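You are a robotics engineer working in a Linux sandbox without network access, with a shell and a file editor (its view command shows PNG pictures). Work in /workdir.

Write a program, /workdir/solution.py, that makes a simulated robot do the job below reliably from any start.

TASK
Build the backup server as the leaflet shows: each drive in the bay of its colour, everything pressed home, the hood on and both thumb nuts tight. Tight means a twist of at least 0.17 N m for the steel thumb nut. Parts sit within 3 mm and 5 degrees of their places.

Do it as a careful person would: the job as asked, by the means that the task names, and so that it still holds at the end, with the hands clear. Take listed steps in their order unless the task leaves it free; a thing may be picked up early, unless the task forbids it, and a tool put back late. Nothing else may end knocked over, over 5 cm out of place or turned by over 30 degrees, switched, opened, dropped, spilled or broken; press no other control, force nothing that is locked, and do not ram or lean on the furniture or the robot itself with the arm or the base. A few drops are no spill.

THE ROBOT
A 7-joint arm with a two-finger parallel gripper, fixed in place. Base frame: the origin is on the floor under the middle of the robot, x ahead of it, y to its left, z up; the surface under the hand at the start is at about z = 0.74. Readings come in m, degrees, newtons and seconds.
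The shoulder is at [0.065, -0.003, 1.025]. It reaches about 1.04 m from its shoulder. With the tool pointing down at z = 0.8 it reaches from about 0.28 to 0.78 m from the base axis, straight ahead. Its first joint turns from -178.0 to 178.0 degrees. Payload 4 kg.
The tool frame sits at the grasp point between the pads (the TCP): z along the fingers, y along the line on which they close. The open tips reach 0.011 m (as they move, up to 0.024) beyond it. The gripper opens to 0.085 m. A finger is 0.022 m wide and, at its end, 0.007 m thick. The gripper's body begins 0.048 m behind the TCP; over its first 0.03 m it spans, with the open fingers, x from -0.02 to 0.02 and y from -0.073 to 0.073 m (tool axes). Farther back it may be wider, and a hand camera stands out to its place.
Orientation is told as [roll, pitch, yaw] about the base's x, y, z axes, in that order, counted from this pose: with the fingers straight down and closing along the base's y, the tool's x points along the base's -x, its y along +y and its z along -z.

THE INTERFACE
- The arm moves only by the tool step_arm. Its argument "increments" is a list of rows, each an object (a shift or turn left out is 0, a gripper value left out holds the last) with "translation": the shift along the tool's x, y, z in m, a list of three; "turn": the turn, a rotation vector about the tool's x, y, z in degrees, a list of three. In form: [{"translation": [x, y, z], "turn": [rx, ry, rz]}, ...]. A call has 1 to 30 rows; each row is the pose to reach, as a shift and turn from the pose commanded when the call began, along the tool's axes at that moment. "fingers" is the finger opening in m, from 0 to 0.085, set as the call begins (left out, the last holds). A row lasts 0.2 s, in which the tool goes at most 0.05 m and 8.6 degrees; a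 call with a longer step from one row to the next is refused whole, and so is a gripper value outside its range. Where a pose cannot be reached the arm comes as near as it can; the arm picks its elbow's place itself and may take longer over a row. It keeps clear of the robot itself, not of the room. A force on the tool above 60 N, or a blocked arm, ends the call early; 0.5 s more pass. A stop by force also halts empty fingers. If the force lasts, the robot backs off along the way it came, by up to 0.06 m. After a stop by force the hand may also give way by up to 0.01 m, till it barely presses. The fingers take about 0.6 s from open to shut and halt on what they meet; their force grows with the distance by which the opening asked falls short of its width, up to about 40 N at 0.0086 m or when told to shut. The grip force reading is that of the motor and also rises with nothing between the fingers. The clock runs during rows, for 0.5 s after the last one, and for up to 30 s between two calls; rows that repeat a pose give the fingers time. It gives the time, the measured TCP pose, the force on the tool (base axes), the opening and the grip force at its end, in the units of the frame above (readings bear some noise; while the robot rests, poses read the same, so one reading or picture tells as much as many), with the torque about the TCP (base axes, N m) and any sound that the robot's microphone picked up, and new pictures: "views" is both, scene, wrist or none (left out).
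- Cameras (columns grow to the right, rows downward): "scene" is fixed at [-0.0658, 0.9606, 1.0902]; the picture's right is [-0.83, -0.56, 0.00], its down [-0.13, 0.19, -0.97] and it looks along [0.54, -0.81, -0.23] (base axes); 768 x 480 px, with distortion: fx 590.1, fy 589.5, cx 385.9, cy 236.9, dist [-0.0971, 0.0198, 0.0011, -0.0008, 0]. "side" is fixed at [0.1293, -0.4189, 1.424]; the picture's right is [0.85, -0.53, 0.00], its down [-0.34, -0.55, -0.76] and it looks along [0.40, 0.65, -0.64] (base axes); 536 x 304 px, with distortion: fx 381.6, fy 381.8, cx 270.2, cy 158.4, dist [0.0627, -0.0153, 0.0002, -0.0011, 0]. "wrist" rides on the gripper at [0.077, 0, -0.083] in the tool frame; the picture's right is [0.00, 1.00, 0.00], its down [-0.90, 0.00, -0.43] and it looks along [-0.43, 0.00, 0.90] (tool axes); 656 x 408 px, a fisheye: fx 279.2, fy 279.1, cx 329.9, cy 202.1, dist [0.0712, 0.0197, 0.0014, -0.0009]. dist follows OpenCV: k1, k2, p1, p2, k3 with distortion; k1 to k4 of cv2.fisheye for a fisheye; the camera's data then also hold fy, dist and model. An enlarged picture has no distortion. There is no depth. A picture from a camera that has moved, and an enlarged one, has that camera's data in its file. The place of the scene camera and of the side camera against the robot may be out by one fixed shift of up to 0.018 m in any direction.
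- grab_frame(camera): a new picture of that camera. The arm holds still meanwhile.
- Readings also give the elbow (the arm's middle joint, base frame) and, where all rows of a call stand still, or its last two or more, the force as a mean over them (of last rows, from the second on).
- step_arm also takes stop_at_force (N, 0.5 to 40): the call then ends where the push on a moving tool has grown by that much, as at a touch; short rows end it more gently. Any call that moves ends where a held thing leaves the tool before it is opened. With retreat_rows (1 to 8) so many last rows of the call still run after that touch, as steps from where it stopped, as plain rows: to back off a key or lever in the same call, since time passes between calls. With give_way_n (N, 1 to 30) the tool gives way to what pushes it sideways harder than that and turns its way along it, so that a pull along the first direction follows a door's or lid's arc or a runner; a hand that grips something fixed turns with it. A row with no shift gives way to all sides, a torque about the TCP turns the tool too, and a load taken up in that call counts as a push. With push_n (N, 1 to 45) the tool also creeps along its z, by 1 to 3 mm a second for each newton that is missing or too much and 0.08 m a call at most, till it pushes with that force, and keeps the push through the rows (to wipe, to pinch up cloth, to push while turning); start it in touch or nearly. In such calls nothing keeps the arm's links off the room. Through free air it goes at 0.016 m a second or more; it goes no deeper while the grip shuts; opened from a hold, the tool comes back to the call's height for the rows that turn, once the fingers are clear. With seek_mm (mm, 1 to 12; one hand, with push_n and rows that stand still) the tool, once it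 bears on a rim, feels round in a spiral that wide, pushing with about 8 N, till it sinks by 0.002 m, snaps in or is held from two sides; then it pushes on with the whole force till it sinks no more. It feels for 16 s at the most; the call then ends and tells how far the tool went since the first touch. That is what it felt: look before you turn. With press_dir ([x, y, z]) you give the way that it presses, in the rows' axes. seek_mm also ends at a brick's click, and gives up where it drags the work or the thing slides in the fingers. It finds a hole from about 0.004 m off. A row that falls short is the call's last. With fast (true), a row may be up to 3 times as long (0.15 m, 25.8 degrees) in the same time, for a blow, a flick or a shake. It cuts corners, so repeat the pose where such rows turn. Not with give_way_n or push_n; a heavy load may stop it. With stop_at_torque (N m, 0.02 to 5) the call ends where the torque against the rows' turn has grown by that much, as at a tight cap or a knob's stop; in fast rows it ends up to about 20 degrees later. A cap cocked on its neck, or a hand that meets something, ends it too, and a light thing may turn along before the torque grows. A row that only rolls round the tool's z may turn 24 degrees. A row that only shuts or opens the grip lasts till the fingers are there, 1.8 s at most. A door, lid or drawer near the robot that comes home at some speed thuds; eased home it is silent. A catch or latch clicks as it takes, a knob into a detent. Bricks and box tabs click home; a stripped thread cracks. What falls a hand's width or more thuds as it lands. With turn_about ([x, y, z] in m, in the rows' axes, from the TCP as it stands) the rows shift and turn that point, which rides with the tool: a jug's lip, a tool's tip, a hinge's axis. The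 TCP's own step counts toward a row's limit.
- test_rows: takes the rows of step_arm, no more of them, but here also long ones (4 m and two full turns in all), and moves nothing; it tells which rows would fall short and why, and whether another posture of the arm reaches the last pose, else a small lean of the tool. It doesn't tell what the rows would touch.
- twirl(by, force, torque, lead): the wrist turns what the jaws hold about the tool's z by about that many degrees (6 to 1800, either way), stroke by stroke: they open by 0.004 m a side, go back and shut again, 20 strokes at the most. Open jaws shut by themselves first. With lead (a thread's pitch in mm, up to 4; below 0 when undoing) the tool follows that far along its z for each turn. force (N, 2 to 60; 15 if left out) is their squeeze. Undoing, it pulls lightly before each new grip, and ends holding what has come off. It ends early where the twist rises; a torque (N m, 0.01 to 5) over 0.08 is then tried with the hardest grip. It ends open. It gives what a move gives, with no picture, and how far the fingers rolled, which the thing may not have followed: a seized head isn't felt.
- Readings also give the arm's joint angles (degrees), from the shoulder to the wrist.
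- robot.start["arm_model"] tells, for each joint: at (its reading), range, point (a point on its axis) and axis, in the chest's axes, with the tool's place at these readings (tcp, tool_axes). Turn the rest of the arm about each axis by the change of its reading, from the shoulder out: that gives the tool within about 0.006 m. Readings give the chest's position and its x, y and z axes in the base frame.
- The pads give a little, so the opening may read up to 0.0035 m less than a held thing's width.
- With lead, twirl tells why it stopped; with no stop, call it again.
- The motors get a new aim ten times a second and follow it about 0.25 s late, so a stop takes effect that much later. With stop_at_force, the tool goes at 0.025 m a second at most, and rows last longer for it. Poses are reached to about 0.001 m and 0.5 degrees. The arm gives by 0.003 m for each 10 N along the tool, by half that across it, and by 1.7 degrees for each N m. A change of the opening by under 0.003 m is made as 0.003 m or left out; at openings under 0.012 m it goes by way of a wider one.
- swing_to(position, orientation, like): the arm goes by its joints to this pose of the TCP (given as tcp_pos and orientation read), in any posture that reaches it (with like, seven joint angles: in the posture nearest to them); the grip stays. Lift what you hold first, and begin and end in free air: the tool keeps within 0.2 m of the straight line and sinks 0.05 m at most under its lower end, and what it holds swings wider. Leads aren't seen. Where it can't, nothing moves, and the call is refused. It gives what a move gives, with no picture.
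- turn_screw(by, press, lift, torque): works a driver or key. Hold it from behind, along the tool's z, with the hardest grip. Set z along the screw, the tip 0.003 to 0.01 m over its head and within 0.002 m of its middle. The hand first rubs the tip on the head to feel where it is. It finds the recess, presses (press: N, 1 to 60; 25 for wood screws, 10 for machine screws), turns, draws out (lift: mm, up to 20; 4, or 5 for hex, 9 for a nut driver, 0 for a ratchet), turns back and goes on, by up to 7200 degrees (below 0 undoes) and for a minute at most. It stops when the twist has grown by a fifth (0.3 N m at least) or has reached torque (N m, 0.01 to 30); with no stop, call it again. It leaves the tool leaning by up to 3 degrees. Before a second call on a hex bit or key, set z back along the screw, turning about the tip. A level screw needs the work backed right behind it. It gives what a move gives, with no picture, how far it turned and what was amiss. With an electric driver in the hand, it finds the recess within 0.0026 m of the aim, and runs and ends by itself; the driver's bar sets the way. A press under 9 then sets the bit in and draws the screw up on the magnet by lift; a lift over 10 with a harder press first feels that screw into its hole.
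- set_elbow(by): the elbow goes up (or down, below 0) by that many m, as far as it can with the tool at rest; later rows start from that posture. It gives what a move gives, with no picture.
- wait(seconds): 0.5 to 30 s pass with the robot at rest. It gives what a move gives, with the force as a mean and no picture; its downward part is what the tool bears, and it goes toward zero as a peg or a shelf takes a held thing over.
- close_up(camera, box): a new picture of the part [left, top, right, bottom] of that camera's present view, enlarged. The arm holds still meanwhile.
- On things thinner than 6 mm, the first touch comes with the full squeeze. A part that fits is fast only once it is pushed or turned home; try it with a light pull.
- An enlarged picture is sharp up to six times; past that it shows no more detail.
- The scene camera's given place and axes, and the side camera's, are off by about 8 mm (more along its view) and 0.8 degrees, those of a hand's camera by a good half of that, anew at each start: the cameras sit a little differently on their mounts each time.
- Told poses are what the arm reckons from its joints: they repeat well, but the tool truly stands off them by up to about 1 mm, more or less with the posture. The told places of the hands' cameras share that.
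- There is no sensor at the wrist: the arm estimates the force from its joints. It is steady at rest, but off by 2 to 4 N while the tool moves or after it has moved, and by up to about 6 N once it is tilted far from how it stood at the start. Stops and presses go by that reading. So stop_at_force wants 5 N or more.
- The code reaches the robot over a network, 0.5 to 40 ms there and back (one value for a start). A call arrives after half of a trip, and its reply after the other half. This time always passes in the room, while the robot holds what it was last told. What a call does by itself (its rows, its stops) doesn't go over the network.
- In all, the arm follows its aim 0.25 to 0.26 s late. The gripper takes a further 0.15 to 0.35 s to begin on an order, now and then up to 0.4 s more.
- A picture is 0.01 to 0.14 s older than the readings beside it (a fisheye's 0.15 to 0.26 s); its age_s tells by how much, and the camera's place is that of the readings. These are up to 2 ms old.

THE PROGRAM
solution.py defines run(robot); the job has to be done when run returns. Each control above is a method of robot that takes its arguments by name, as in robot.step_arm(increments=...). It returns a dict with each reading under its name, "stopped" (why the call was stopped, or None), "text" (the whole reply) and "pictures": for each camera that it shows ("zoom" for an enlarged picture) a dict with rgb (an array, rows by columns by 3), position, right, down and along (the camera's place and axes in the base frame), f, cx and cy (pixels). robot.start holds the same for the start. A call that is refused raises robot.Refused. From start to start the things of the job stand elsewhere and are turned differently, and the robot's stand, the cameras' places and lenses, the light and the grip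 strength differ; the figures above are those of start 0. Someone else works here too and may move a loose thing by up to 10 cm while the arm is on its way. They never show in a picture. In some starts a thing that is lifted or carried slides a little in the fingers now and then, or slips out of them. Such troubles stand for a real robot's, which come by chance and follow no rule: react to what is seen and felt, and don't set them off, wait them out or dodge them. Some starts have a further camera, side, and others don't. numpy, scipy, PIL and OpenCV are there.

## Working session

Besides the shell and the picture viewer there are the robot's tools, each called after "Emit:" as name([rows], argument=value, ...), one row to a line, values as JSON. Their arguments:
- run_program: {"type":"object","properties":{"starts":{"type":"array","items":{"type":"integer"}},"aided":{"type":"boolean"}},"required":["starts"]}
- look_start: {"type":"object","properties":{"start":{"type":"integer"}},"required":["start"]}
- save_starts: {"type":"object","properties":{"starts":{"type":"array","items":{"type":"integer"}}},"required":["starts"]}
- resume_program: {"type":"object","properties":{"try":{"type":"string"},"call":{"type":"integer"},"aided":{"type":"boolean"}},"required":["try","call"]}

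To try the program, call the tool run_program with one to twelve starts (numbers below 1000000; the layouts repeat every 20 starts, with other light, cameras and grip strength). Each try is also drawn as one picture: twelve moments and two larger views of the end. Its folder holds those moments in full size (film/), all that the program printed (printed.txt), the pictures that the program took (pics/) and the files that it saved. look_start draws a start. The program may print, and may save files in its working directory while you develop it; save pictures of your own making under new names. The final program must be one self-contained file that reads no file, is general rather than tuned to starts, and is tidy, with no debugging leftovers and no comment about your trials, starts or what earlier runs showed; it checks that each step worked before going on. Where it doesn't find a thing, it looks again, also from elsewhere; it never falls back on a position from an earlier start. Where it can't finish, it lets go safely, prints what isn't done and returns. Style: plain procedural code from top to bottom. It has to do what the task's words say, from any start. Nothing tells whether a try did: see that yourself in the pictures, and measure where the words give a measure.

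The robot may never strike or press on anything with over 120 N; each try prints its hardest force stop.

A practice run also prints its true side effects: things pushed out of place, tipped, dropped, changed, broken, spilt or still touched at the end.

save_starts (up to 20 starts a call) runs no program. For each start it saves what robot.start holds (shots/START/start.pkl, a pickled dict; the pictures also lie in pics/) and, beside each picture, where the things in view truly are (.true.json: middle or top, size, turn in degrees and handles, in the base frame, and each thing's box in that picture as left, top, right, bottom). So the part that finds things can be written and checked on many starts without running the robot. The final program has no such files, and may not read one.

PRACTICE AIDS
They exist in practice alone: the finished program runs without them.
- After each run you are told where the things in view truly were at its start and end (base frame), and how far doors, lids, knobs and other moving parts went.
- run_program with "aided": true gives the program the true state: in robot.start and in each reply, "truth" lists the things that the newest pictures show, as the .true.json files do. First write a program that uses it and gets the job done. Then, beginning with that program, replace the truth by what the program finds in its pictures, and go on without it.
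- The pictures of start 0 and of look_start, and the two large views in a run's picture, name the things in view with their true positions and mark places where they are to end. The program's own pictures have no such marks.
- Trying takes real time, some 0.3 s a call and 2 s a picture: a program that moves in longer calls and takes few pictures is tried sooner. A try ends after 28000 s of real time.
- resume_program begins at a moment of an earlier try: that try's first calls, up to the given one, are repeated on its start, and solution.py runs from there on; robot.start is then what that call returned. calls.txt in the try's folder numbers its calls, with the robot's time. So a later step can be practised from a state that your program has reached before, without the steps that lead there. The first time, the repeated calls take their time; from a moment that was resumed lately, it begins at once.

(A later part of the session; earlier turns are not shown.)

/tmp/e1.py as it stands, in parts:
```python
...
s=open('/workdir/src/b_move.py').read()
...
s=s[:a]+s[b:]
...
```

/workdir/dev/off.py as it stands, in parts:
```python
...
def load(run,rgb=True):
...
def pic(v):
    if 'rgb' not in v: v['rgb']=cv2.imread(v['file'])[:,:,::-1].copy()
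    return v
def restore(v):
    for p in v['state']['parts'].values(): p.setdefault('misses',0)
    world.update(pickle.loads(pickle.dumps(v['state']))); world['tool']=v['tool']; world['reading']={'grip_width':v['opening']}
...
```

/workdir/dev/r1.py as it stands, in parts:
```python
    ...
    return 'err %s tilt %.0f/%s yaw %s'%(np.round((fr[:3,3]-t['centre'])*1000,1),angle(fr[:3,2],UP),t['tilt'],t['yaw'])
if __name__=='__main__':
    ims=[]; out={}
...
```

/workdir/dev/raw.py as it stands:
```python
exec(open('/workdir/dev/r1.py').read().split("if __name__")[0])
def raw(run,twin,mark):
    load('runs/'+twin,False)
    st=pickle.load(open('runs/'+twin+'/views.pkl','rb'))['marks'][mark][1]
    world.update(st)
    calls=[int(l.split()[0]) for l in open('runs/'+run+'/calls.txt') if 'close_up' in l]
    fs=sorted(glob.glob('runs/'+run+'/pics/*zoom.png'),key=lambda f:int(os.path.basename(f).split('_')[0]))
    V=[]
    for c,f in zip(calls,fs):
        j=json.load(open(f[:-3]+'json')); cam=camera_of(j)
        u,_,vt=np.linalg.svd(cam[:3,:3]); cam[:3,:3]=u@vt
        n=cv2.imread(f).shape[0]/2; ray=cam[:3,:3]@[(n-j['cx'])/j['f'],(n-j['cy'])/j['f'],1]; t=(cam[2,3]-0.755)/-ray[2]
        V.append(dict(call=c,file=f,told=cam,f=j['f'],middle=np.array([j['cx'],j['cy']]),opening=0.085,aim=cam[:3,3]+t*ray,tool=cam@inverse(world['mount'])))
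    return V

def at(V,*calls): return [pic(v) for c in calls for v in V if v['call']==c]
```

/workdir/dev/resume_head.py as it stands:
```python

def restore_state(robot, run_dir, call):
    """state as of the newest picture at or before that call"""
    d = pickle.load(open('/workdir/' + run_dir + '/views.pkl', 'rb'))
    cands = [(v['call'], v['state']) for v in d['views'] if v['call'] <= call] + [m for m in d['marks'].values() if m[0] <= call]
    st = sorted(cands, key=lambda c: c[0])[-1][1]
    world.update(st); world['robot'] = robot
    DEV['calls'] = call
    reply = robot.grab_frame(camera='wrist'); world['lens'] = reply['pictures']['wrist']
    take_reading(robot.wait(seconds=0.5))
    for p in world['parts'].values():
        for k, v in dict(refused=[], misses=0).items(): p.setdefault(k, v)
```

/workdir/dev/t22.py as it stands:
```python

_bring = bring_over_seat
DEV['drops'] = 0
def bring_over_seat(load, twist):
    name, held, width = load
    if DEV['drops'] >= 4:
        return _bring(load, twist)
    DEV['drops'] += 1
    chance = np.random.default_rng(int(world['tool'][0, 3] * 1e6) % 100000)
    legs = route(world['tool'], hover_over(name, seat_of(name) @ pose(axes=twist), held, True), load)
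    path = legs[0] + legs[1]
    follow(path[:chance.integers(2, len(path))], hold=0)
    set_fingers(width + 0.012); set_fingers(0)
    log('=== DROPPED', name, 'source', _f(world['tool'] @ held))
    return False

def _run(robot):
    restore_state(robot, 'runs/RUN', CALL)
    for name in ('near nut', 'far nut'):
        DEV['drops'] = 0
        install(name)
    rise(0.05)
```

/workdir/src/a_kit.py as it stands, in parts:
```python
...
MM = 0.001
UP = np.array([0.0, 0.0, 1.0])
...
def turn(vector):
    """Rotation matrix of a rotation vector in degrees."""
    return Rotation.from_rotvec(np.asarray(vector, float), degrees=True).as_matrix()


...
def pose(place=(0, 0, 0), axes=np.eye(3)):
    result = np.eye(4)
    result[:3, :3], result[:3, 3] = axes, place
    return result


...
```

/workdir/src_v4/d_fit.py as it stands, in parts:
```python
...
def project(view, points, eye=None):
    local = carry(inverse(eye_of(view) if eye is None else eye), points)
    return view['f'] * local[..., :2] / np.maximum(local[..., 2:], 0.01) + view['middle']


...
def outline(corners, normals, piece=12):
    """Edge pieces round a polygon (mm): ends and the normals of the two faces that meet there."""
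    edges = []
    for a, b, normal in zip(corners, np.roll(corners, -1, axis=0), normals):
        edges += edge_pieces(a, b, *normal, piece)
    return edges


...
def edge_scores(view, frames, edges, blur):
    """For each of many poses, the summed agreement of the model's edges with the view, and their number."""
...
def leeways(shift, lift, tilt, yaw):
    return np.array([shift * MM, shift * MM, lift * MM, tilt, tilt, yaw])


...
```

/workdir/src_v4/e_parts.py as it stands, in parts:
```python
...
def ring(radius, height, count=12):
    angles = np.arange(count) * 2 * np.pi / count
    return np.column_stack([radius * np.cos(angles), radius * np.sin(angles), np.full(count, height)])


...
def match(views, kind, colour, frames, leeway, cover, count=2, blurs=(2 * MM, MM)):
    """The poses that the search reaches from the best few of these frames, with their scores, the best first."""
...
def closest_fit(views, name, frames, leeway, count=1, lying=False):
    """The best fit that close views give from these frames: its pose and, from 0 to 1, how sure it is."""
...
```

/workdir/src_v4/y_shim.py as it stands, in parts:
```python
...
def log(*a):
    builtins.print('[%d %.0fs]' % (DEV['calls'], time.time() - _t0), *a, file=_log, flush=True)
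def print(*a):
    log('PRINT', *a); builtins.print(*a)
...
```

```bash
cd /workdir && (cat src/[a-m]_*.py src/y_shim.py dev/resume_head.py; sed 's/RUN/028_start100/; s/CALL/354/' dev/t22.py) > solution.py && python -m py_compile solution.py
```

```text
(no output)
```

Emit:
resume_program(try="028_start100", call=354, aided=true)

```text
start 100: the program ran to its end; ended at 2630 s after 561 calls; force stops 0; side effects: none; picture: runs/030_start100/film.png
truly, at the start (base frame, m): cooling fan middle [0.382, 0.218, 0.778], turned -86.0 degrees; dust filter middle [0.4, -0.035, 0.785], turned -90.0 degrees; clear server hood middle [0.53, 0.513, 0.825], turned -90.0 degrees; memory module middle [0.385, 0.45, 0.763], turned -90.0 degrees; memory module middle [0.335, 0.45, 0.763], turned -90.0 degrees; heat sink middle [0.417, 0.537, 0.764], turned -14.0 degrees; boot stick middle [0.4, -0.105, 0.77], turned -90.0 degrees; red disk drive middle [0.545, 0.003, 0.798], turned -90.0 degrees; orange disk drive middle [0.545, -0.138, 0.798], turned -90.0 degrees; yellow disk drive middle [0.545, -0.091, 0.798], turned -90.0 degrees; green disk drive middle [0.545, 0.05, 0.798], turned -90.0 degrees; blue disk drive middle [0.545, -0.044, 0.798], turned -90.0 degrees; steel thumb nut middle [0.394, 0.276, 0.755], turned -66.0 degrees; steel thumb nut middle [0.462, -0.033, 0.755], turned -135.0 degrees; server base middle [0.51, 0.23, 0.823], turned -90.0 degrees; blue work board middle [0.46, 0.23, 0.753], turned -90.0 degrees
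truly, at the end (base frame, m): cooling fan middle [0.528, 0.16, 0.808], turned -91.0 degrees; dust filter middle [0.528, 0.129, 0.815], turned -90.0 degrees; clear server hood middle [0.51, 0.23, 0.839], turned -90.0 degrees; memory module middle [0.452, 0.282, 0.793], turned -90.0 degrees; memory module middle [0.479, 0.282, 0.793], turned -90.0 degrees; heat sink middle [0.465, 0.2, 0.794], turned -90.0 degrees; boot stick middle [0.46, 0.14, 0.8], turned -90.0 degrees; red disk drive middle [0.538, 0.328, 0.828], turned -90.0 degrees; orange disk drive middle [0.538, 0.295, 0.828], turned -90.0 degrees; yellow disk drive middle [0.538, 0.262, 0.828], turned -91.0 degrees; green disk drive middle [0.538, 0.229, 0.828], turned -90.0 degrees; blue disk drive middle [0.538, 0.196, 0.828], turned -90.0 degrees; steel thumb nut middle [0.449, 0.336, 0.896], turned -163.0 degrees; steel thumb nut middle [0.479, -0.086, 0.755], turned -133.0 degrees; server base middle [0.51, 0.23, 0.823], turned -90.0 degrees; blue work board middle [0.46, 0.23, 0.753], turned -90.0 degrees
```

```bash
cd /workdir && grep "RECOGNISE\|PLAN\|===\|FAILED\|TAKE_ST\|TIGHTEN\|CHECK_SEAT.*True" runs/030_start100/log.txt | cut -c1-200
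```

```text
[356 946s] === INSTALL near nut
[360 955s] RECOGNISE near nut 0.85 [394.5 275.8 755.1] y-5.5 t[0. 0.] ERR [ 0.5 -0.2  0.1] dyaw -29.5 tilt 0/0 
[360 957s] PLAN near nut ('cost 0.8', '[389.6 277.7 776.1] y-20.5 t[ -5.3 -14.1]', 'w 23 open 37', 'twist 30', 'None') 3s
[370 982s] === DROPPED near nut source [422.8 306.2 938.4] y-17.8 t[0.4 0.4]
[380 1000s] RECOGNISE near nut 0.76 [414.7 304.3 755.1] y-3.6 t[0. 0.] ERR [-0.3  0.3  0.1] dyaw -1.6 tilt 0/180 
[380 1003s] PLAN near nut ('cost 1.2', '[404.6 304.9 775.2] y-3.6 t[ -1.9 -29.9]', 'w 23 open 37', 'twist 0', 'None') 3s
[384 1018s] PICK_UP near nut FAILED 
[388 1028s] RECOGNISE near nut 0.80 [415.2 304.2 754.8] y150.2 t[-0.6  0.2] ERR [ 0.2  0.2 -0.2] dyaw -5.8 tilt 179/180 
[388 1029s] PLAN near nut None 0s
[388 1035s] PLAN near nut None 6s
[408 1080s] TAKE_STOCK near n:[414 305] far nu:[462 -32] stands 10 (7s)
[412 1095s] RECOGNISE near nut 0.76 [415.5 304.2 755.6] y146.4 t[ 0.4 -1.6] ERR [0.5 0.2 0.6] dyaw 60.9 tilt 178/180 
[412 1101s] PLAN near nut None 6s
[412 1112s] PLAN near nut None 10s
[434 1165s] TAKE_STOCK near n:[415 304] far nu:[462 -32] stands 10 (8s)
[438 1181s] RECOGNISE near nut 0.75 [414.6 304.4 755.1] y-119.3 t[0. 0.] ERR [-0.4  0.4  0.1] dyaw 62.7 tilt 0/180 
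[438 1184s] PLAN near nut ('cost 1.4', '[407.  304.3 777.3] y0.7 t[  0.3 -22. ]', 'w 23 open 37', 'twist 150', 'None') 3s
[448 1208s] === DROPPED near nut source [414.5 304.9 938.6] y-119.2 t[0.3 0.1]
[458 1229s] RECOGNISE near nut 0.75 [414.5 306.9 751.2] y-129.6 t[1.  0.2] ERR [-0.5 -0.1 -3.8] dyaw 58.4 tilt 1/180 
[458 1232s] PLAN near nut ('cost 1.1', '[407.1 306.9 775.7] y-3.1 t[ -0.2 -21.8]', 'w 23 open 37', 'twist 150', 'None') 3s
[467 1253s] PICK_UP near nut FAILED 
[472 1264s] RECOGNISE near nut 0.76 [413.9 305.8 751.2] y-132.2 t[0.2 0.3] ERR [-0.1  0.8 -3.8] dyaw 57.8 tilt 0/180 
[472 1267s] PLAN near nut ('cost 1.1', '[406.5 306.3 775.4] y-4.6 t[ -1.6 -21.7]', 'w 23 open 37', 'twist 150', 'None') 3s
[483 1295s] === DROPPED near nut source [413.7 304.7 899.5] y-132.1 t[0.1 0.1]
[493 1313s] RECOGNISE near nut 0.75 [415.3 310.8 751.3] y-122.1 t[ 0.5 -0.6] ERR [ 0.3 -0.2 -3.7] dyaw 89.9 tilt 1/180 
[493 1316s] PLAN near nut ('cost 2.1', '[399.4 312.7 772.4] y-7.5 t[ -6.3 -52.2]', 'w 23 open 37', 'twist 120', 'None') 2s
[504 1344s] === DROPPED near nut source [449.  335.8 937.9] y-120.1 t[-0.  -0.1]
[514 1364s] RECOGNISE near nut 0.29 [420.2 320.6 767.3] y135.9 t[-0.1 66.5] ERR [ -29.8  -15.4 -128.7] dyaw 69.2 tilt 114/180 (4s)
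[534 1400s] TAKE_STOCK near n:None far nu:[461 -32] stands 10 (9s)
[540 1426s] RECOGNISE near nut 0.45 [568.5 767.  754.9] y0.1 t[-76.3   8.2] ERR [ 118.5  431.  -141.1] dyaw 25.1 tilt 77/180 (4s)
[544 1442s] RECOGNISE near nut 0.40 [600.8 208.2 769.2] y9.7 t[  1.2 -65.7] ERR [ 150.8 -127.8 -126.8] dyaw 17.4 tilt 114/180 (5s)
[548 1455s] RECOGNISE near nut 0.53 [649.3 689.9 748.3] y5.0 t[-17.1  74.9] ERR [ 199.3  353.9 -147.7] dyaw 30.0 tilt 77/180 (5s)
[552 1469s] RECOGNISE near nut 0.39 [594.6 338.2 761.6] y11.9 t[ 0.9 94.4] ERR [ 144.6    2.2 -134.4] dyaw 36.9 tilt 94/180 (4s)
[560 1490s] RECOGNISE near nut 0.90 [450.1 336.3 892.4] y-2.1 t[0.2 0.6] ERR [ 0.1  0.3 -3.6] dyaw 22.9 tilt 1/180 
[560 1493s] PLAN near nut ('cost 0.8', '[450.4 336.2 916.1] y-135.7 t[0.2 0.6]', 'w 23 open 37', 'twist 0', 'None') 3s
[583 1547s] RECOGNISE near nut 0.86 [448.9 336.4 891.4] y11.6 t[0.2 0.1] ERR [-0.1 -0.6 -4.6] dyaw 32.6 tilt 0/180 
[583 1550s] PLAN near nut ('cost 0.8', '[448.9 336.3 915.1] y147.3 t[0.2 0.1]', 'w 23 open 37', 'twist 0', 'None') 2s
[602 1597s] CHECK_SEAT near nut True h -2.9 ERR [-0.2 -0.5 -3.3] dyaw 25.6 tilt 1/180 
[611 1948s] TIGHTEN near nut False 
[619 1960s] RECOGNISE near nut 0.84 [448.9 335.5 891.3] y-20.7 t[ 0.2 -0.2] ERR [-0.1 -0.5 -4.7] dyaw 28.3 tilt 0/180 
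[619 1963s] PLAN near nut ('cost 0.8', '[448.8 335.5 915. ] y-151.6 t[ 0.2 -0.2]', 'w 23 open 37', 'twist 30', 'None') 3s
[642 2026s] RECOGNISE near nut 0.86 [449.6 335.1 891.6] y-20.5 t[-0.3  0.3] ERR [ 0.6 -0.9 -4.4] dyaw 27.5 tilt 0/180 
[642 2029s] PLAN near nut ('cost 0.8', '[449.7 335.3 915.2] y-160.7 t[-0.3  0.3]', 'w 23 open 37', 'twist 30', 'None') 3s
[661 2071s] CHECK_SEAT near nut True h -2.7 ERR [-0.2 -0.8 -3. ] dyaw 28.2 tilt 2/180 
[670 2487s] TIGHTEN near nut False 
[670 2487s] === FAILED near nut
[670 2488s] === INSTALL far nut
[676 2509s] RECOGNISE far nut 0.82 [462.1 -32.9 754.8] y15.7 t[3.9 0.9] ERR [ 0.1  0.1 -0.2] dyaw 60.7 tilt 4/0 
[676 2511s] PLAN far nut ('cost 0.4', '[462.5 -34.4 776.4] y147.8 t[3.9 0.9]', 'w 23 open 37', 'twist 30', 'None') 2s
[686 2535s] === DROPPED far nut source [504.9  30.1 938.9] y21.1 t[2.3 0.4]
[696 2556s] RECOGNISE far nut 0.41 [521.4  31.8 773.2] y7.9 t[100.3  -8.5] ERR [60.4 33.8 14.2] dyaw -32.1 tilt 101/90 (5s)
[716 2593s] TAKE_STOCK near n:[449 335] far nu:None stands 10 (8s)
[720 2611s] RECOGNISE far nut 0.75 [460.7  -2.1 759.7] y6.2 t[ 57.2 -69.8] ERR [-0.3 -0.1  0.7] dyaw -33.8 tilt 90/90 
[720 2611s] PLAN far nut ('cost 2.0', '[448.6 -12.  777.1] y39.3 t[ 19.2 -23.4]', 'w 23 open 28', 'twist 120', 'None') 1s
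[730 2637s] === DROPPED far nut source [481.5  29.4 946. ] y70.5 t[88.8 -5.8]
[740 2658s] RECOGNISE far nut 0.48 [421.2  10.7 760.6] y57.7 t[100.   -4.6] ERR [-18.8  61.7   1.6] dyaw -75.3 tilt 100/90 (5s)
[762 2697s] TAKE_STOCK near n:[449 335] far nu:None stands 10 (10s)
[766 2717s] RECOGNISE far nut 0.76 [440.1 -50.4 758.5] y-10.0 t[66.9 60.5] ERR [ 0.1  0.6 -0.5] dyaw 37.0 tilt 90/90 
[766 2718s] PLAN far nut ('cost 1.9', '[450.6 -62.  775.9] y132.1 t[22.4 20.2]', 'w 23 open 37', 'twist 0', 'None') 1s
[776 2742s] === DROPPED far nut source [449.7 -37.  945.3] y-8.4 t[61.4 56.5]
[786 2762s] RECOGNISE far nut 0.04 [426.6 -34.2 748.5] y-15.4 t[-0.7 -0.2] ERR [-52.4  51.8  -6.5] dyaw 27.6 tilt 1/0 (5s)
[808 2803s] TAKE_STOCK near n:[479 -85] far nu:None stands 10 (10s)
[812 2825s] RECOGNISE far nut 0.54 [569.1 767.7 750.9] y-2.5 t[-75.8  14.4] ERR [ 120.1  431.7 -145.1] dyaw 70.5 tilt 77/180 (5s)
[816 2840s] RECOGNISE far nut 0.39 [600.2 217.7 771.4] y10.4 t[ -0.5 -71.4] ERR [ 151.2 -118.3 -124.6] dyaw 61.9 tilt 109/180 (5s)
[820 2854s] RECOGNISE far nut 0.48 [566.4 766.  758.8] y-8.8 t[-75.8  23. ] ERR [ 117.4  430.  -137.2] dyaw 64.2 tilt 79/180 (4s)
[824 2866s] RECOGNISE far nut 0.50 [649.  689.8 750.7] y98.6 t[-57.5  38.9] ERR [ 200.   353.8 -145.3] dyaw 86.3 tilt 111/180 (4s)
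[828 2879s] RECOGNISE far nut 0.37 [427.4 -35.4 745.8] y6.1 t[0.  0.4] ERR [-51.6  50.6  -9.2] dyaw 49.1 tilt 0/0 (4s)
[850 2918s] TAKE_STOCK near n:[479 -85] far nu:None stands 10 (9s)
[856 2942s] RECOGNISE far nut 0.51 [566.1 766.  759.5] y-10.1 t[-75.5  21. ] ERR [ 117.1  430.  -136.5] dyaw 62.9 tilt 78/180 (4s)
[860 2953s] RECOGNISE far nut 0.45 [569.1 770.5 754. ] y1.9 t[95.4 -7.5] ERR [ 120.1  434.5 -142. ] dyaw 74.9 tilt 96/180 (4s)
[864 2963s] RECOGNISE far nut 0.53 [646.6 689.1 752.4] y-5.3 t[-32.3  75.7] ERR [ 197.6  353.1 -143.6] dyaw 67.7 tilt 82/180 (4s)
[868 2975s] RECOGNISE far nut 0.45 [538.3 850.2 749.6] y3.0 t[-56.5  64.1] ERR [  89.3  514.2 -146.4] dyaw 76.0 tilt 85/180 (4s)
[874 2997s] RECOGNISE far nut 0.14 [449.3 -35.7 755.1] y7.4 t[0. 0.] ERR [-29.7  50.3   0.1] dyaw 50.4 tilt 0/0 (4s)
[892 3029s] TAKE_STOCK near n:[479 -85] far nu:None stands 10 (8s)
[898 3054s] RECOGNISE far nut 0.48 [570.1 768.7 749.4] y3.7 t[-67.7   9.1] ERR [ 121.1  432.7 -146.6] dyaw 76.7 tilt 68/180 (4s)
[902 3067s] RECOGNISE far nut 0.35 [597.5 197.3 765. ] y12.1 t[  5.8 -69.8] ERR [ 148.5 -138.7 -131. ] dyaw 70.3 tilt 110/180 (4s)
[906 3081s] RECOGNISE far nut 0.50 [653.3 696.5 750.4] y8.4 t[-67.   67.6] ERR [ 204.3  360.5 -145.6] dyaw 81.4 tilt 95/180 (5s)
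[910 3093s] RECOGNISE far nut 0.52 [647.4 688.8 752.3] y-6.0 t[-27.9  81.7] ERR [ 198.4  352.8 -143.7] dyaw 67.0 tilt 86/180 (4s)
[914 3107s] RECOGNISE far nut 0.04 [425.2 -35.9 752.6] y-9.9 t[-0.2  1. ] ERR [-53.8  50.1  -2.4] dyaw 33.1 tilt 1/0 (5s)
[914 3107s] === FAILED far nut
```

```bash
cd /workdir && cat dev/r1.py dev/n1.py; cat > /tmp/a.py <<'E'
exec(open('/workdir/dev/r1.py').read().split("if __name__")[0])
V=load('runs/030_start100',False)
ims=[]
for c in (360,380,458,493,560,583,602,676):
    vs=[pic(v) for v in V if v['call']<=c][-2:]
    for v in vs:
        restore(v); t=[t for t in v['truth'] if 'nut' in t['name']]
        t=min(t,key=lambda t:np.linalg.norm(np.array(t['centre'])-v['args'][0])); p=project(v,np.array(t['centre'])).astype(int)
        h=int(v['f']*0.022/np.linalg.norm(v['told'][:3,3]-t['centre']))
        im=cv2.resize(v['rgb'][max(p[1]-h,0):p[1]+h,max(p[0]-h,0):p[0]+h,::-1],(300,300),interpolation=cv2.INTER_CUBIC)
        cv2.putText(im,'%d %s'%(c,t['tilt']),(4,16),0,.5,(0,255,255)); ims.append(im)
cv2.imwrite('v/s.png',np.vstack([np.hstack(ims[i:i+4]) for i in range(0,16,4)]))
E
python /tmp/a.py
```

```text
exec(open('/workdir/dev/off.py').read())
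def case(run,call):
    V=load(run,False); i=[k for k,v in enumerate(V) if v['call']==call][0]
    views=[pic(V[i-1]),pic(V[i])]; restore(views[1]); return views,V[i]['args'][0]
def sheet(items,f='v/s.png',size=400):
    ims=[cv2.resize(im,(size,size)) for im in items]; n=4
    ims+=[np.zeros_like(ims[0])]*(-len(ims)%n)
    cv2.imwrite(f,np.vstack([np.hstack(ims[k:k+n]) for k in range(0,len(ims),n)]))
def terr(views,name,fr):
    k=world['parts'][name]['kind']; ts=[t for t in views[1]['truth'] if kind_of(t)==k and (k!='drive' or name.split()[0] in t['name'])]
    if not ts: return 'unseen'
    t=min(ts,key=lambda t:np.linalg.norm(fr[:3,3]-t['centre']))
    return 'err %s tilt %.0f/%s yaw %s'%(np.round((fr[:3,3]-t['centre'])*1000,1),angle(fr[:3,2],UP),t['tilt'],t['yaw'])
if __name__=='__main__':
    ims=[]; out={}
    for a in sys.argv[1:]:
        run,call,name=a.split(':'); views,place=case('runs/'+run,int(call))
        fr,s=recognise(views,name,place); print(a,'%.2f'%s,fmt(inverse(world['base'])@fr),terr(views,name,fr),flush=True)
        out[a]=fr
        ims+=[draw(v,fr,model_of(world['parts'][name]['kind'])[0],known_boxes([name])) for v in views]
    sheet(ims); old=pickle.load(open('v/fits.pkl','rb')) if os.path.exists('v/fits.pkl') else {}; old.update(out); pickle.dump(old,open('v/fits.pkl','wb'))
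exec(open('/workdir/dev/raw.py').read())
import re
out=[]
def rep(tag,s,fr,true):
    e=-1 if true is None else np.linalg.norm(fr[:3,3]-true)*1000
    out.append('%s:%.2f/%s'%(tag,s,'F%s'%(np.round(fr[:3,3]*1000).astype(int) if s>0.55 else '') if e<0 else '%.0f'%e))
def logged(run,want):
    for l in open('runs/%s/log.txt'%run):
        m=re.match(r'\[(\d+) .*RECOGNISE (\w+ nut) ',l)
        if m and want(int(m.group(1)),l):
            views,place=case('runs/'+run,int(m.group(1))); fr,s=recognise(views,m.group(2),place)
            ts=[np.array(t['centre']) for t in views[1]['truth'] if 'nut' in t['name'] and np.linalg.norm(np.array(t['centre'])-place)<0.05]
            rep(run[-3:]+'@'+m.group(1),s,fr,min(ts,key=lambda t:np.linalg.norm(t-place)) if ts else None)
part=sys.argv[1]
if part=='a':
    V=raw('027_start111','028_start111','far nut')
    for a,b in ((390,392),(396,398),(426,428),(438,440),(462,464),(478,480),(502,504),(518,520),(542,544),(558,560),(562,564)):
        views=at(V,a,b); fr,s=recognise(views,'far nut',views[0]['aim']); rep(str(a),s,fr,np.array([.43,.208,.751] if a<400 else [.432,.198,.751]))
    logged('028_start111',lambda c,l:True); logged('024_start71',lambda c,l:True)
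    print('SIDE',*out); out=[]
    for r in ('025_start81','025_start86','025_start83','025_start87'): logged(r,lambda c,l:True)
    print('UP',*out)
else:
    V=raw('027_start100','028_start100','far nut')
    for a,b in ((399,401),(403,405),(415,417),(424,426),(434,436)):
        views=at(V,a,b); fr,s=recognise(views,'far nut',views[0]['aim']); rep(str(a),s,fr,None)
    logged('028_start105',lambda c,l:415<c<495); logged('025_start97',lambda c,l:400<c<500)
    print('FALSE',*out)Traceback (most recent call last):
  File "/tmp/a.py", line 10, in <module>
    im=cv2.resize(v['rgb'][max(p[1]-h,0):p[1]+h,max(p[0]-h,0):p[0]+h,::-1],(300,300),interpolation=cv2.INTER_CUBIC)
cv2.error: OpenCV(4.12.0) /io/opencv/modules/imgproc/src/resize.cpp:4208: error: (-215:Assertion failed) !ssize.empty() in function 'resize'
```

View /workdir/v/s.png

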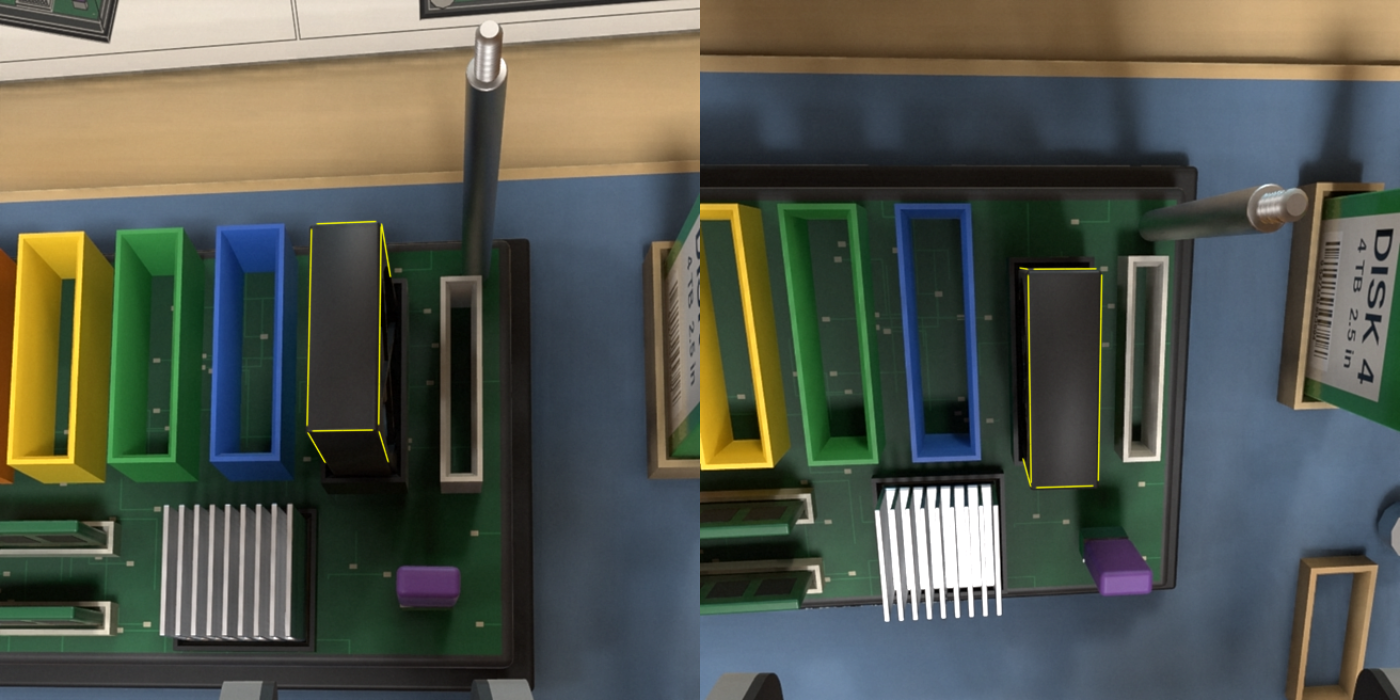

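```bash
cd /workdir && sed -i 's/t=min(t,key=lambda t:np.linalg.norm(np.array(t\[.centre.\])-v\[.args.\]\[0\])); p=/t=min(t,key=lambda t:np.linalg.norm(np.array(t["centre"])-v["args"][0])); print(c,v["call"],v["rgb"].shape,t["centre"],np.round(v["args"][0],3)); p=/' /tmp/a.py; python /tmp/a.py 2>&1 | tail -8; ls runs/030_start100/pics | grep -c zoom.png; python - <<'E'
import pickle; d=pickle.load(open('/workdir/runs/030_start100/views.pkl','rb')); print(len(d['views']))
E
ls runs/030_start100/pics | sort -n | sed -n '1,4p;$p'
```

```text
493 491 (656, 656, 3) [0.415, 0.311, 0.755] [0.414 0.306 0.751]
493 493 (656, 656, 3) [0.415, 0.311, 0.755] [0.414 0.306 0.751]
560 555 (656, 656, 3) [0.45, 0.336, 0.896] [0.415 0.311 0.751]
Traceback (most recent call last):
  File "/tmp/a.py", line 10, in <module>
    im=cv2.resize(v['rgb'][max(p[1]-h,0):p[1]+h,max(p[0]-h,0):p[0]+h,::-1],(300,300),interpolation=cv2.INTER_CUBIC)
cv2.error: OpenCV(4.12.0) /io/opencv/modules/imgproc/src/resize.cpp:4208: error: (-215:Assertion failed) !ssize.empty() in function 'resize'

199
198
400_zoom.json
400_zoom.png
401_wrist.json
401_wrist.png
980_zoom.png
```

```bash
cd /workdir && cat > /tmp/a.py <<'E'
exec(open('/workdir/dev/r1.py').read().split("if __name__")[0])
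V=load('runs/030_start100',False)
ims=[]
for c in (360,380,458,493,560,583,602,676):
    vs=[pic(v) for v in V if v['call']<=c][-2:]
    for v in vs:
        restore(v); t=[t for t in v['truth'] if 'nut' in t['name']]
        t=min(t,key=lambda t:np.linalg.norm(np.array(t['centre'])-v['args'][0])); p=project(v,np.array(t['centre']))
        h=int(v['f']*0.022/np.linalg.norm(v['told'][:3,3]-t['centre']))
        im=cv2.resize(cv2.getRectSubPix(np.ascontiguousarray(v['rgb'][:,:,::-1]),(2*h,2*h),tuple(np.clip(p,0,655).tolist())),(300,300),interpolation=cv2.INTER_CUBIC)
        cv2.putText(im,'%d %s'%(v['call'],t['tilt']),(4,16),0,.5,(0,255,255)); ims.append(im)
cv2.imwrite('v/nuts.png',np.vstack([np.hstack(ims[i:i+4]) for i in range(0,16,4)]))
E
python /tmp/a.py && echo ok
```

```text
ok
```

View /workdir/v/nuts.png

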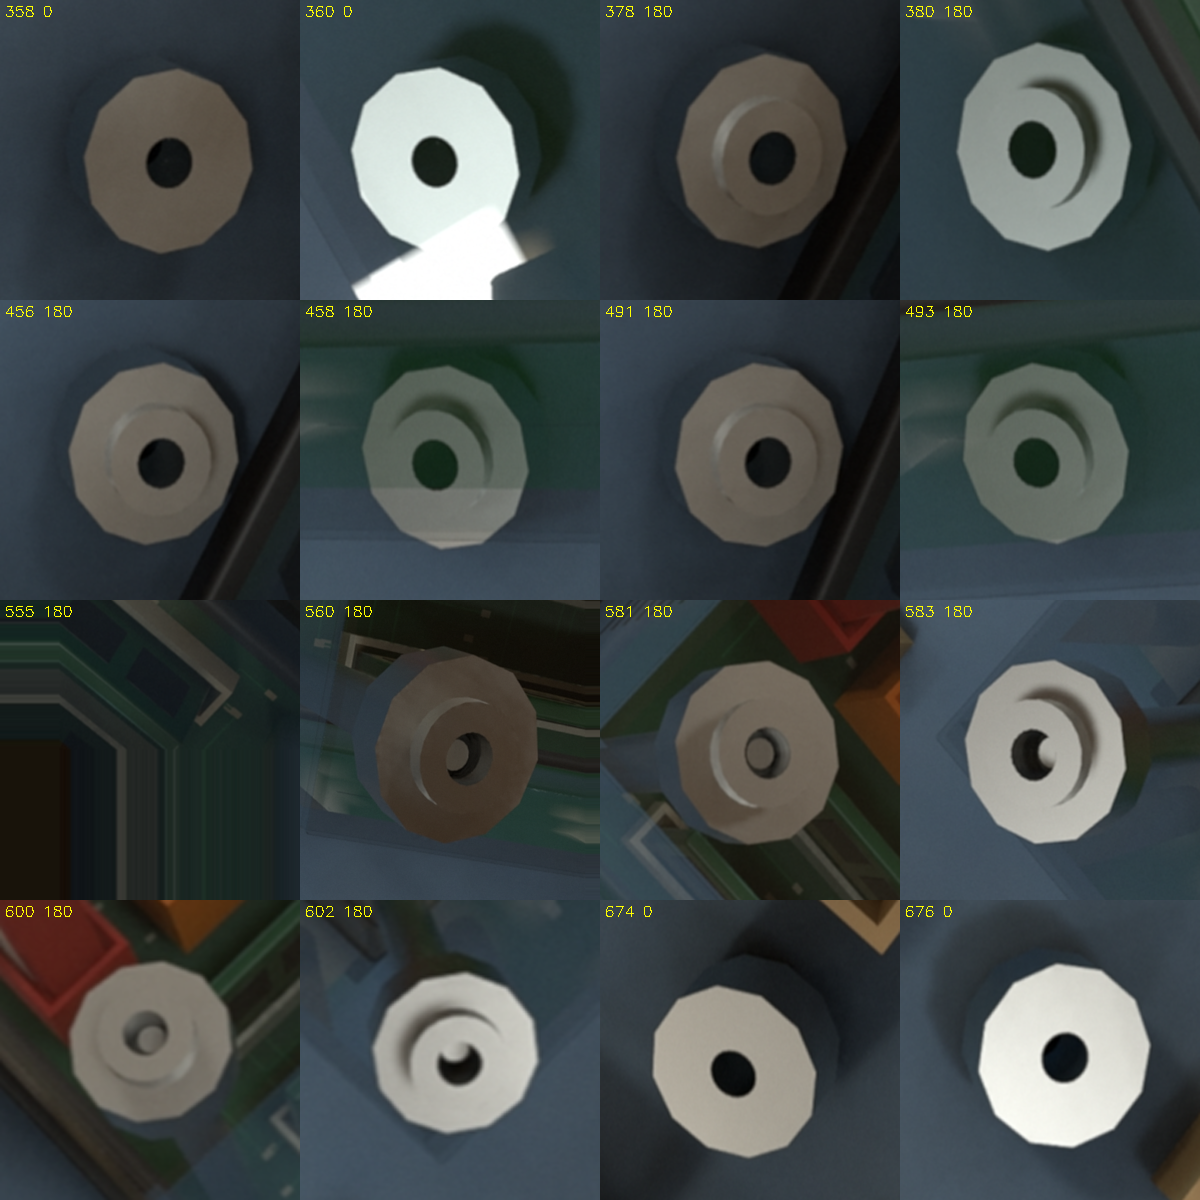

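```bash
cd /workdir && cat > dev/n2.py <<'E'
exec(open('/workdir/dev/r1.py').read().split("if __name__")[0])
import re
rim=np.array(outline(ring(6.7,-7.5),[(-UP,-UP)]*12))
res={0:[],1:[]}
for run in sys.argv[1:]:
    V=load('runs/'+run,False); calls={v['call']:k for k,v in enumerate(V)}
    for l in open('runs/%s/log.txt'%run):
        m=re.match(r'\[(\d+) .*(RECOGNISE|CHECK_SEAT) (\w+ nut) (\d|True).*ERR \[(.*?)\].*tilt \S+/(\d+)',l)
        if not m: continue
        err=np.array(m.group(5).split(),float); tilt=int(m.group(6)); name=m.group(3)
        if np.linalg.norm(err)>8 or 30<tilt<150: continue
        i=calls[int(m.group(1))]; views=[pic(V[i-1]),pic(V[i])]; restore(views[1])
        t=min([t for t in views[1]['truth'] if 'nut' in t['name']],key=lambda t:np.linalg.norm(np.array(t['centre'])-V[i]['args'][0]))
        up=closest_fit(views,name,pose(np.array(t['centre'])+err*MM,turn([0,-(tilt if tilt<30 else 0),0]))[None],leeways(2,1.2,2,8))
        over,s=closest_fit(views,name,(up[0]@pose(UP*3*MM,turn([180,0,0])))[None],leeways(1,2,2,5))
        sc=[np.ravel(edge_scores(v,over[None],rim,.4*MM)) for v in views]
        res[tilt>90].append('%.2f(%.2f>%.2f z%.0f)'%(sum(sc)[0]/(sum(sc)[1]+1),up[1],s,(over[2,3]-t['centre'][2])*1e3))
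        for v in views:
            for k in [k for k in v if k not in ('told','f','middle','tool','opening','call','truth','tag','args','state','file')]: del v[k]
for k in res: print(k,*sorted(res[k],key=lambda s:float(s.split('(')[0])))
E
python dev/n2.py 030_start100 028_start100 028_start109 025_start81 025_start83 025_start86 025_start87 025_start98 025_start99 024_start73 024_start74 2>&1 | tail
```

```text
0 -0.03(0.85>0.56 z3) -0.01(0.77>0.00 z5) -0.01(0.88>0.00 z5) -0.01(0.77>0.53 z3) -0.01(0.93>0.00 z5) -0.01(0.88>0.55 z4) -0.01(0.89>0.54 z4) -0.01(0.84>0.56 z4) -0.01(0.91>0.57 z3) -0.01(0.84>0.55 z3) -0.01(0.89>0.57 z4) -0.01(0.85>0.53 z4) -0.00(0.78>0.00 z5) 0.00(0.79>0.47 z3) 0.00(0.89>0.53 z3) 0.00(0.88>0.00 z5) 0.00(0.84>0.54 z4) 0.00(0.88>0.58 z5) -0.00(0.91>0.61 z3) -0.00(0.90>0.54 z3) 0.00(0.86>0.57 z4) -0.00(0.85>0.53 z3) -0.00(0.93>0.57 z4) 0.00(0.91>0.56 z3) 0.00(0.82>0.00 z4) -0.00(0.85>0.59 z3) -0.00(0.84>0.53 z3) 0.00(0.85>0.53 z4) 0.00(0.87>0.00 z4) 0.00(0.80>0.52 z3) 0.00(0.89>0.00 z4) -0.00(0.83>0.55 z3) -0.00(0.85>0.53 z3) 0.00(0.86>0.56 z2) 0.00(0.88>0.56 z3) -0.00(0.89>0.56 z3) -0.00(0.79>0.56 z3) 0.00(0.87>0.53 z3) 0.00(0.83>0.55 z3) -0.00(0.86>0.00 z4) -0.00(0.89>0.58 z3) 0.00(0.85>0.54 z3) 0.00(0.91>0.56 z5) 0.00(0.91>0.54 z4) -0.00(0.82>0.52 z4) 0.00(0.96>0.00 z5) -0.00(0.91>0.56 z3) 0.00(0.89>0.53 z4) 0.01(0.90>0.58 z4) 0.01(0.89>0.57 z4) 0.01(0.84>0.52 z3) 0.01(0.84>0.56 z4) 0.01(0.82>0.52 z3) 0.01(0.85>0.52 z4) 0.01(0.87>0.00 z4) 0.01(0.83>0.52 z3) 0.01(0.76>0.45 z3) 0.02(0.80>0.00 z5) 0.02(0.94>0.61 z4) 0.02(0.89>0.00 z5) 0.03(0.84>0.00 z5) 0.03(0.91>0.61 z4) 0.04(0.83>0.49 z4) 0.04(0.94>0.59 z4)
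1 0.13(0.81>0.74 z-1) 0.13(0.82>0.75 z-1) 0.14(0.80>0.71 z-1) 0.17(0.77>0.73 z-1) 0.20(0.79>0.79 z-0) 0.23(0.70>0.78 z0) 0.24(0.68>0.77 z0) 0.25(0.71>0.78 z-0) 0.25(0.67>0.76 z0) 0.26(0.70>0.82 z0) 0.26(0.87>0.81 z0) 0.28(0.71>0.81 z-0) 0.29(0.69>0.75 z1)
```

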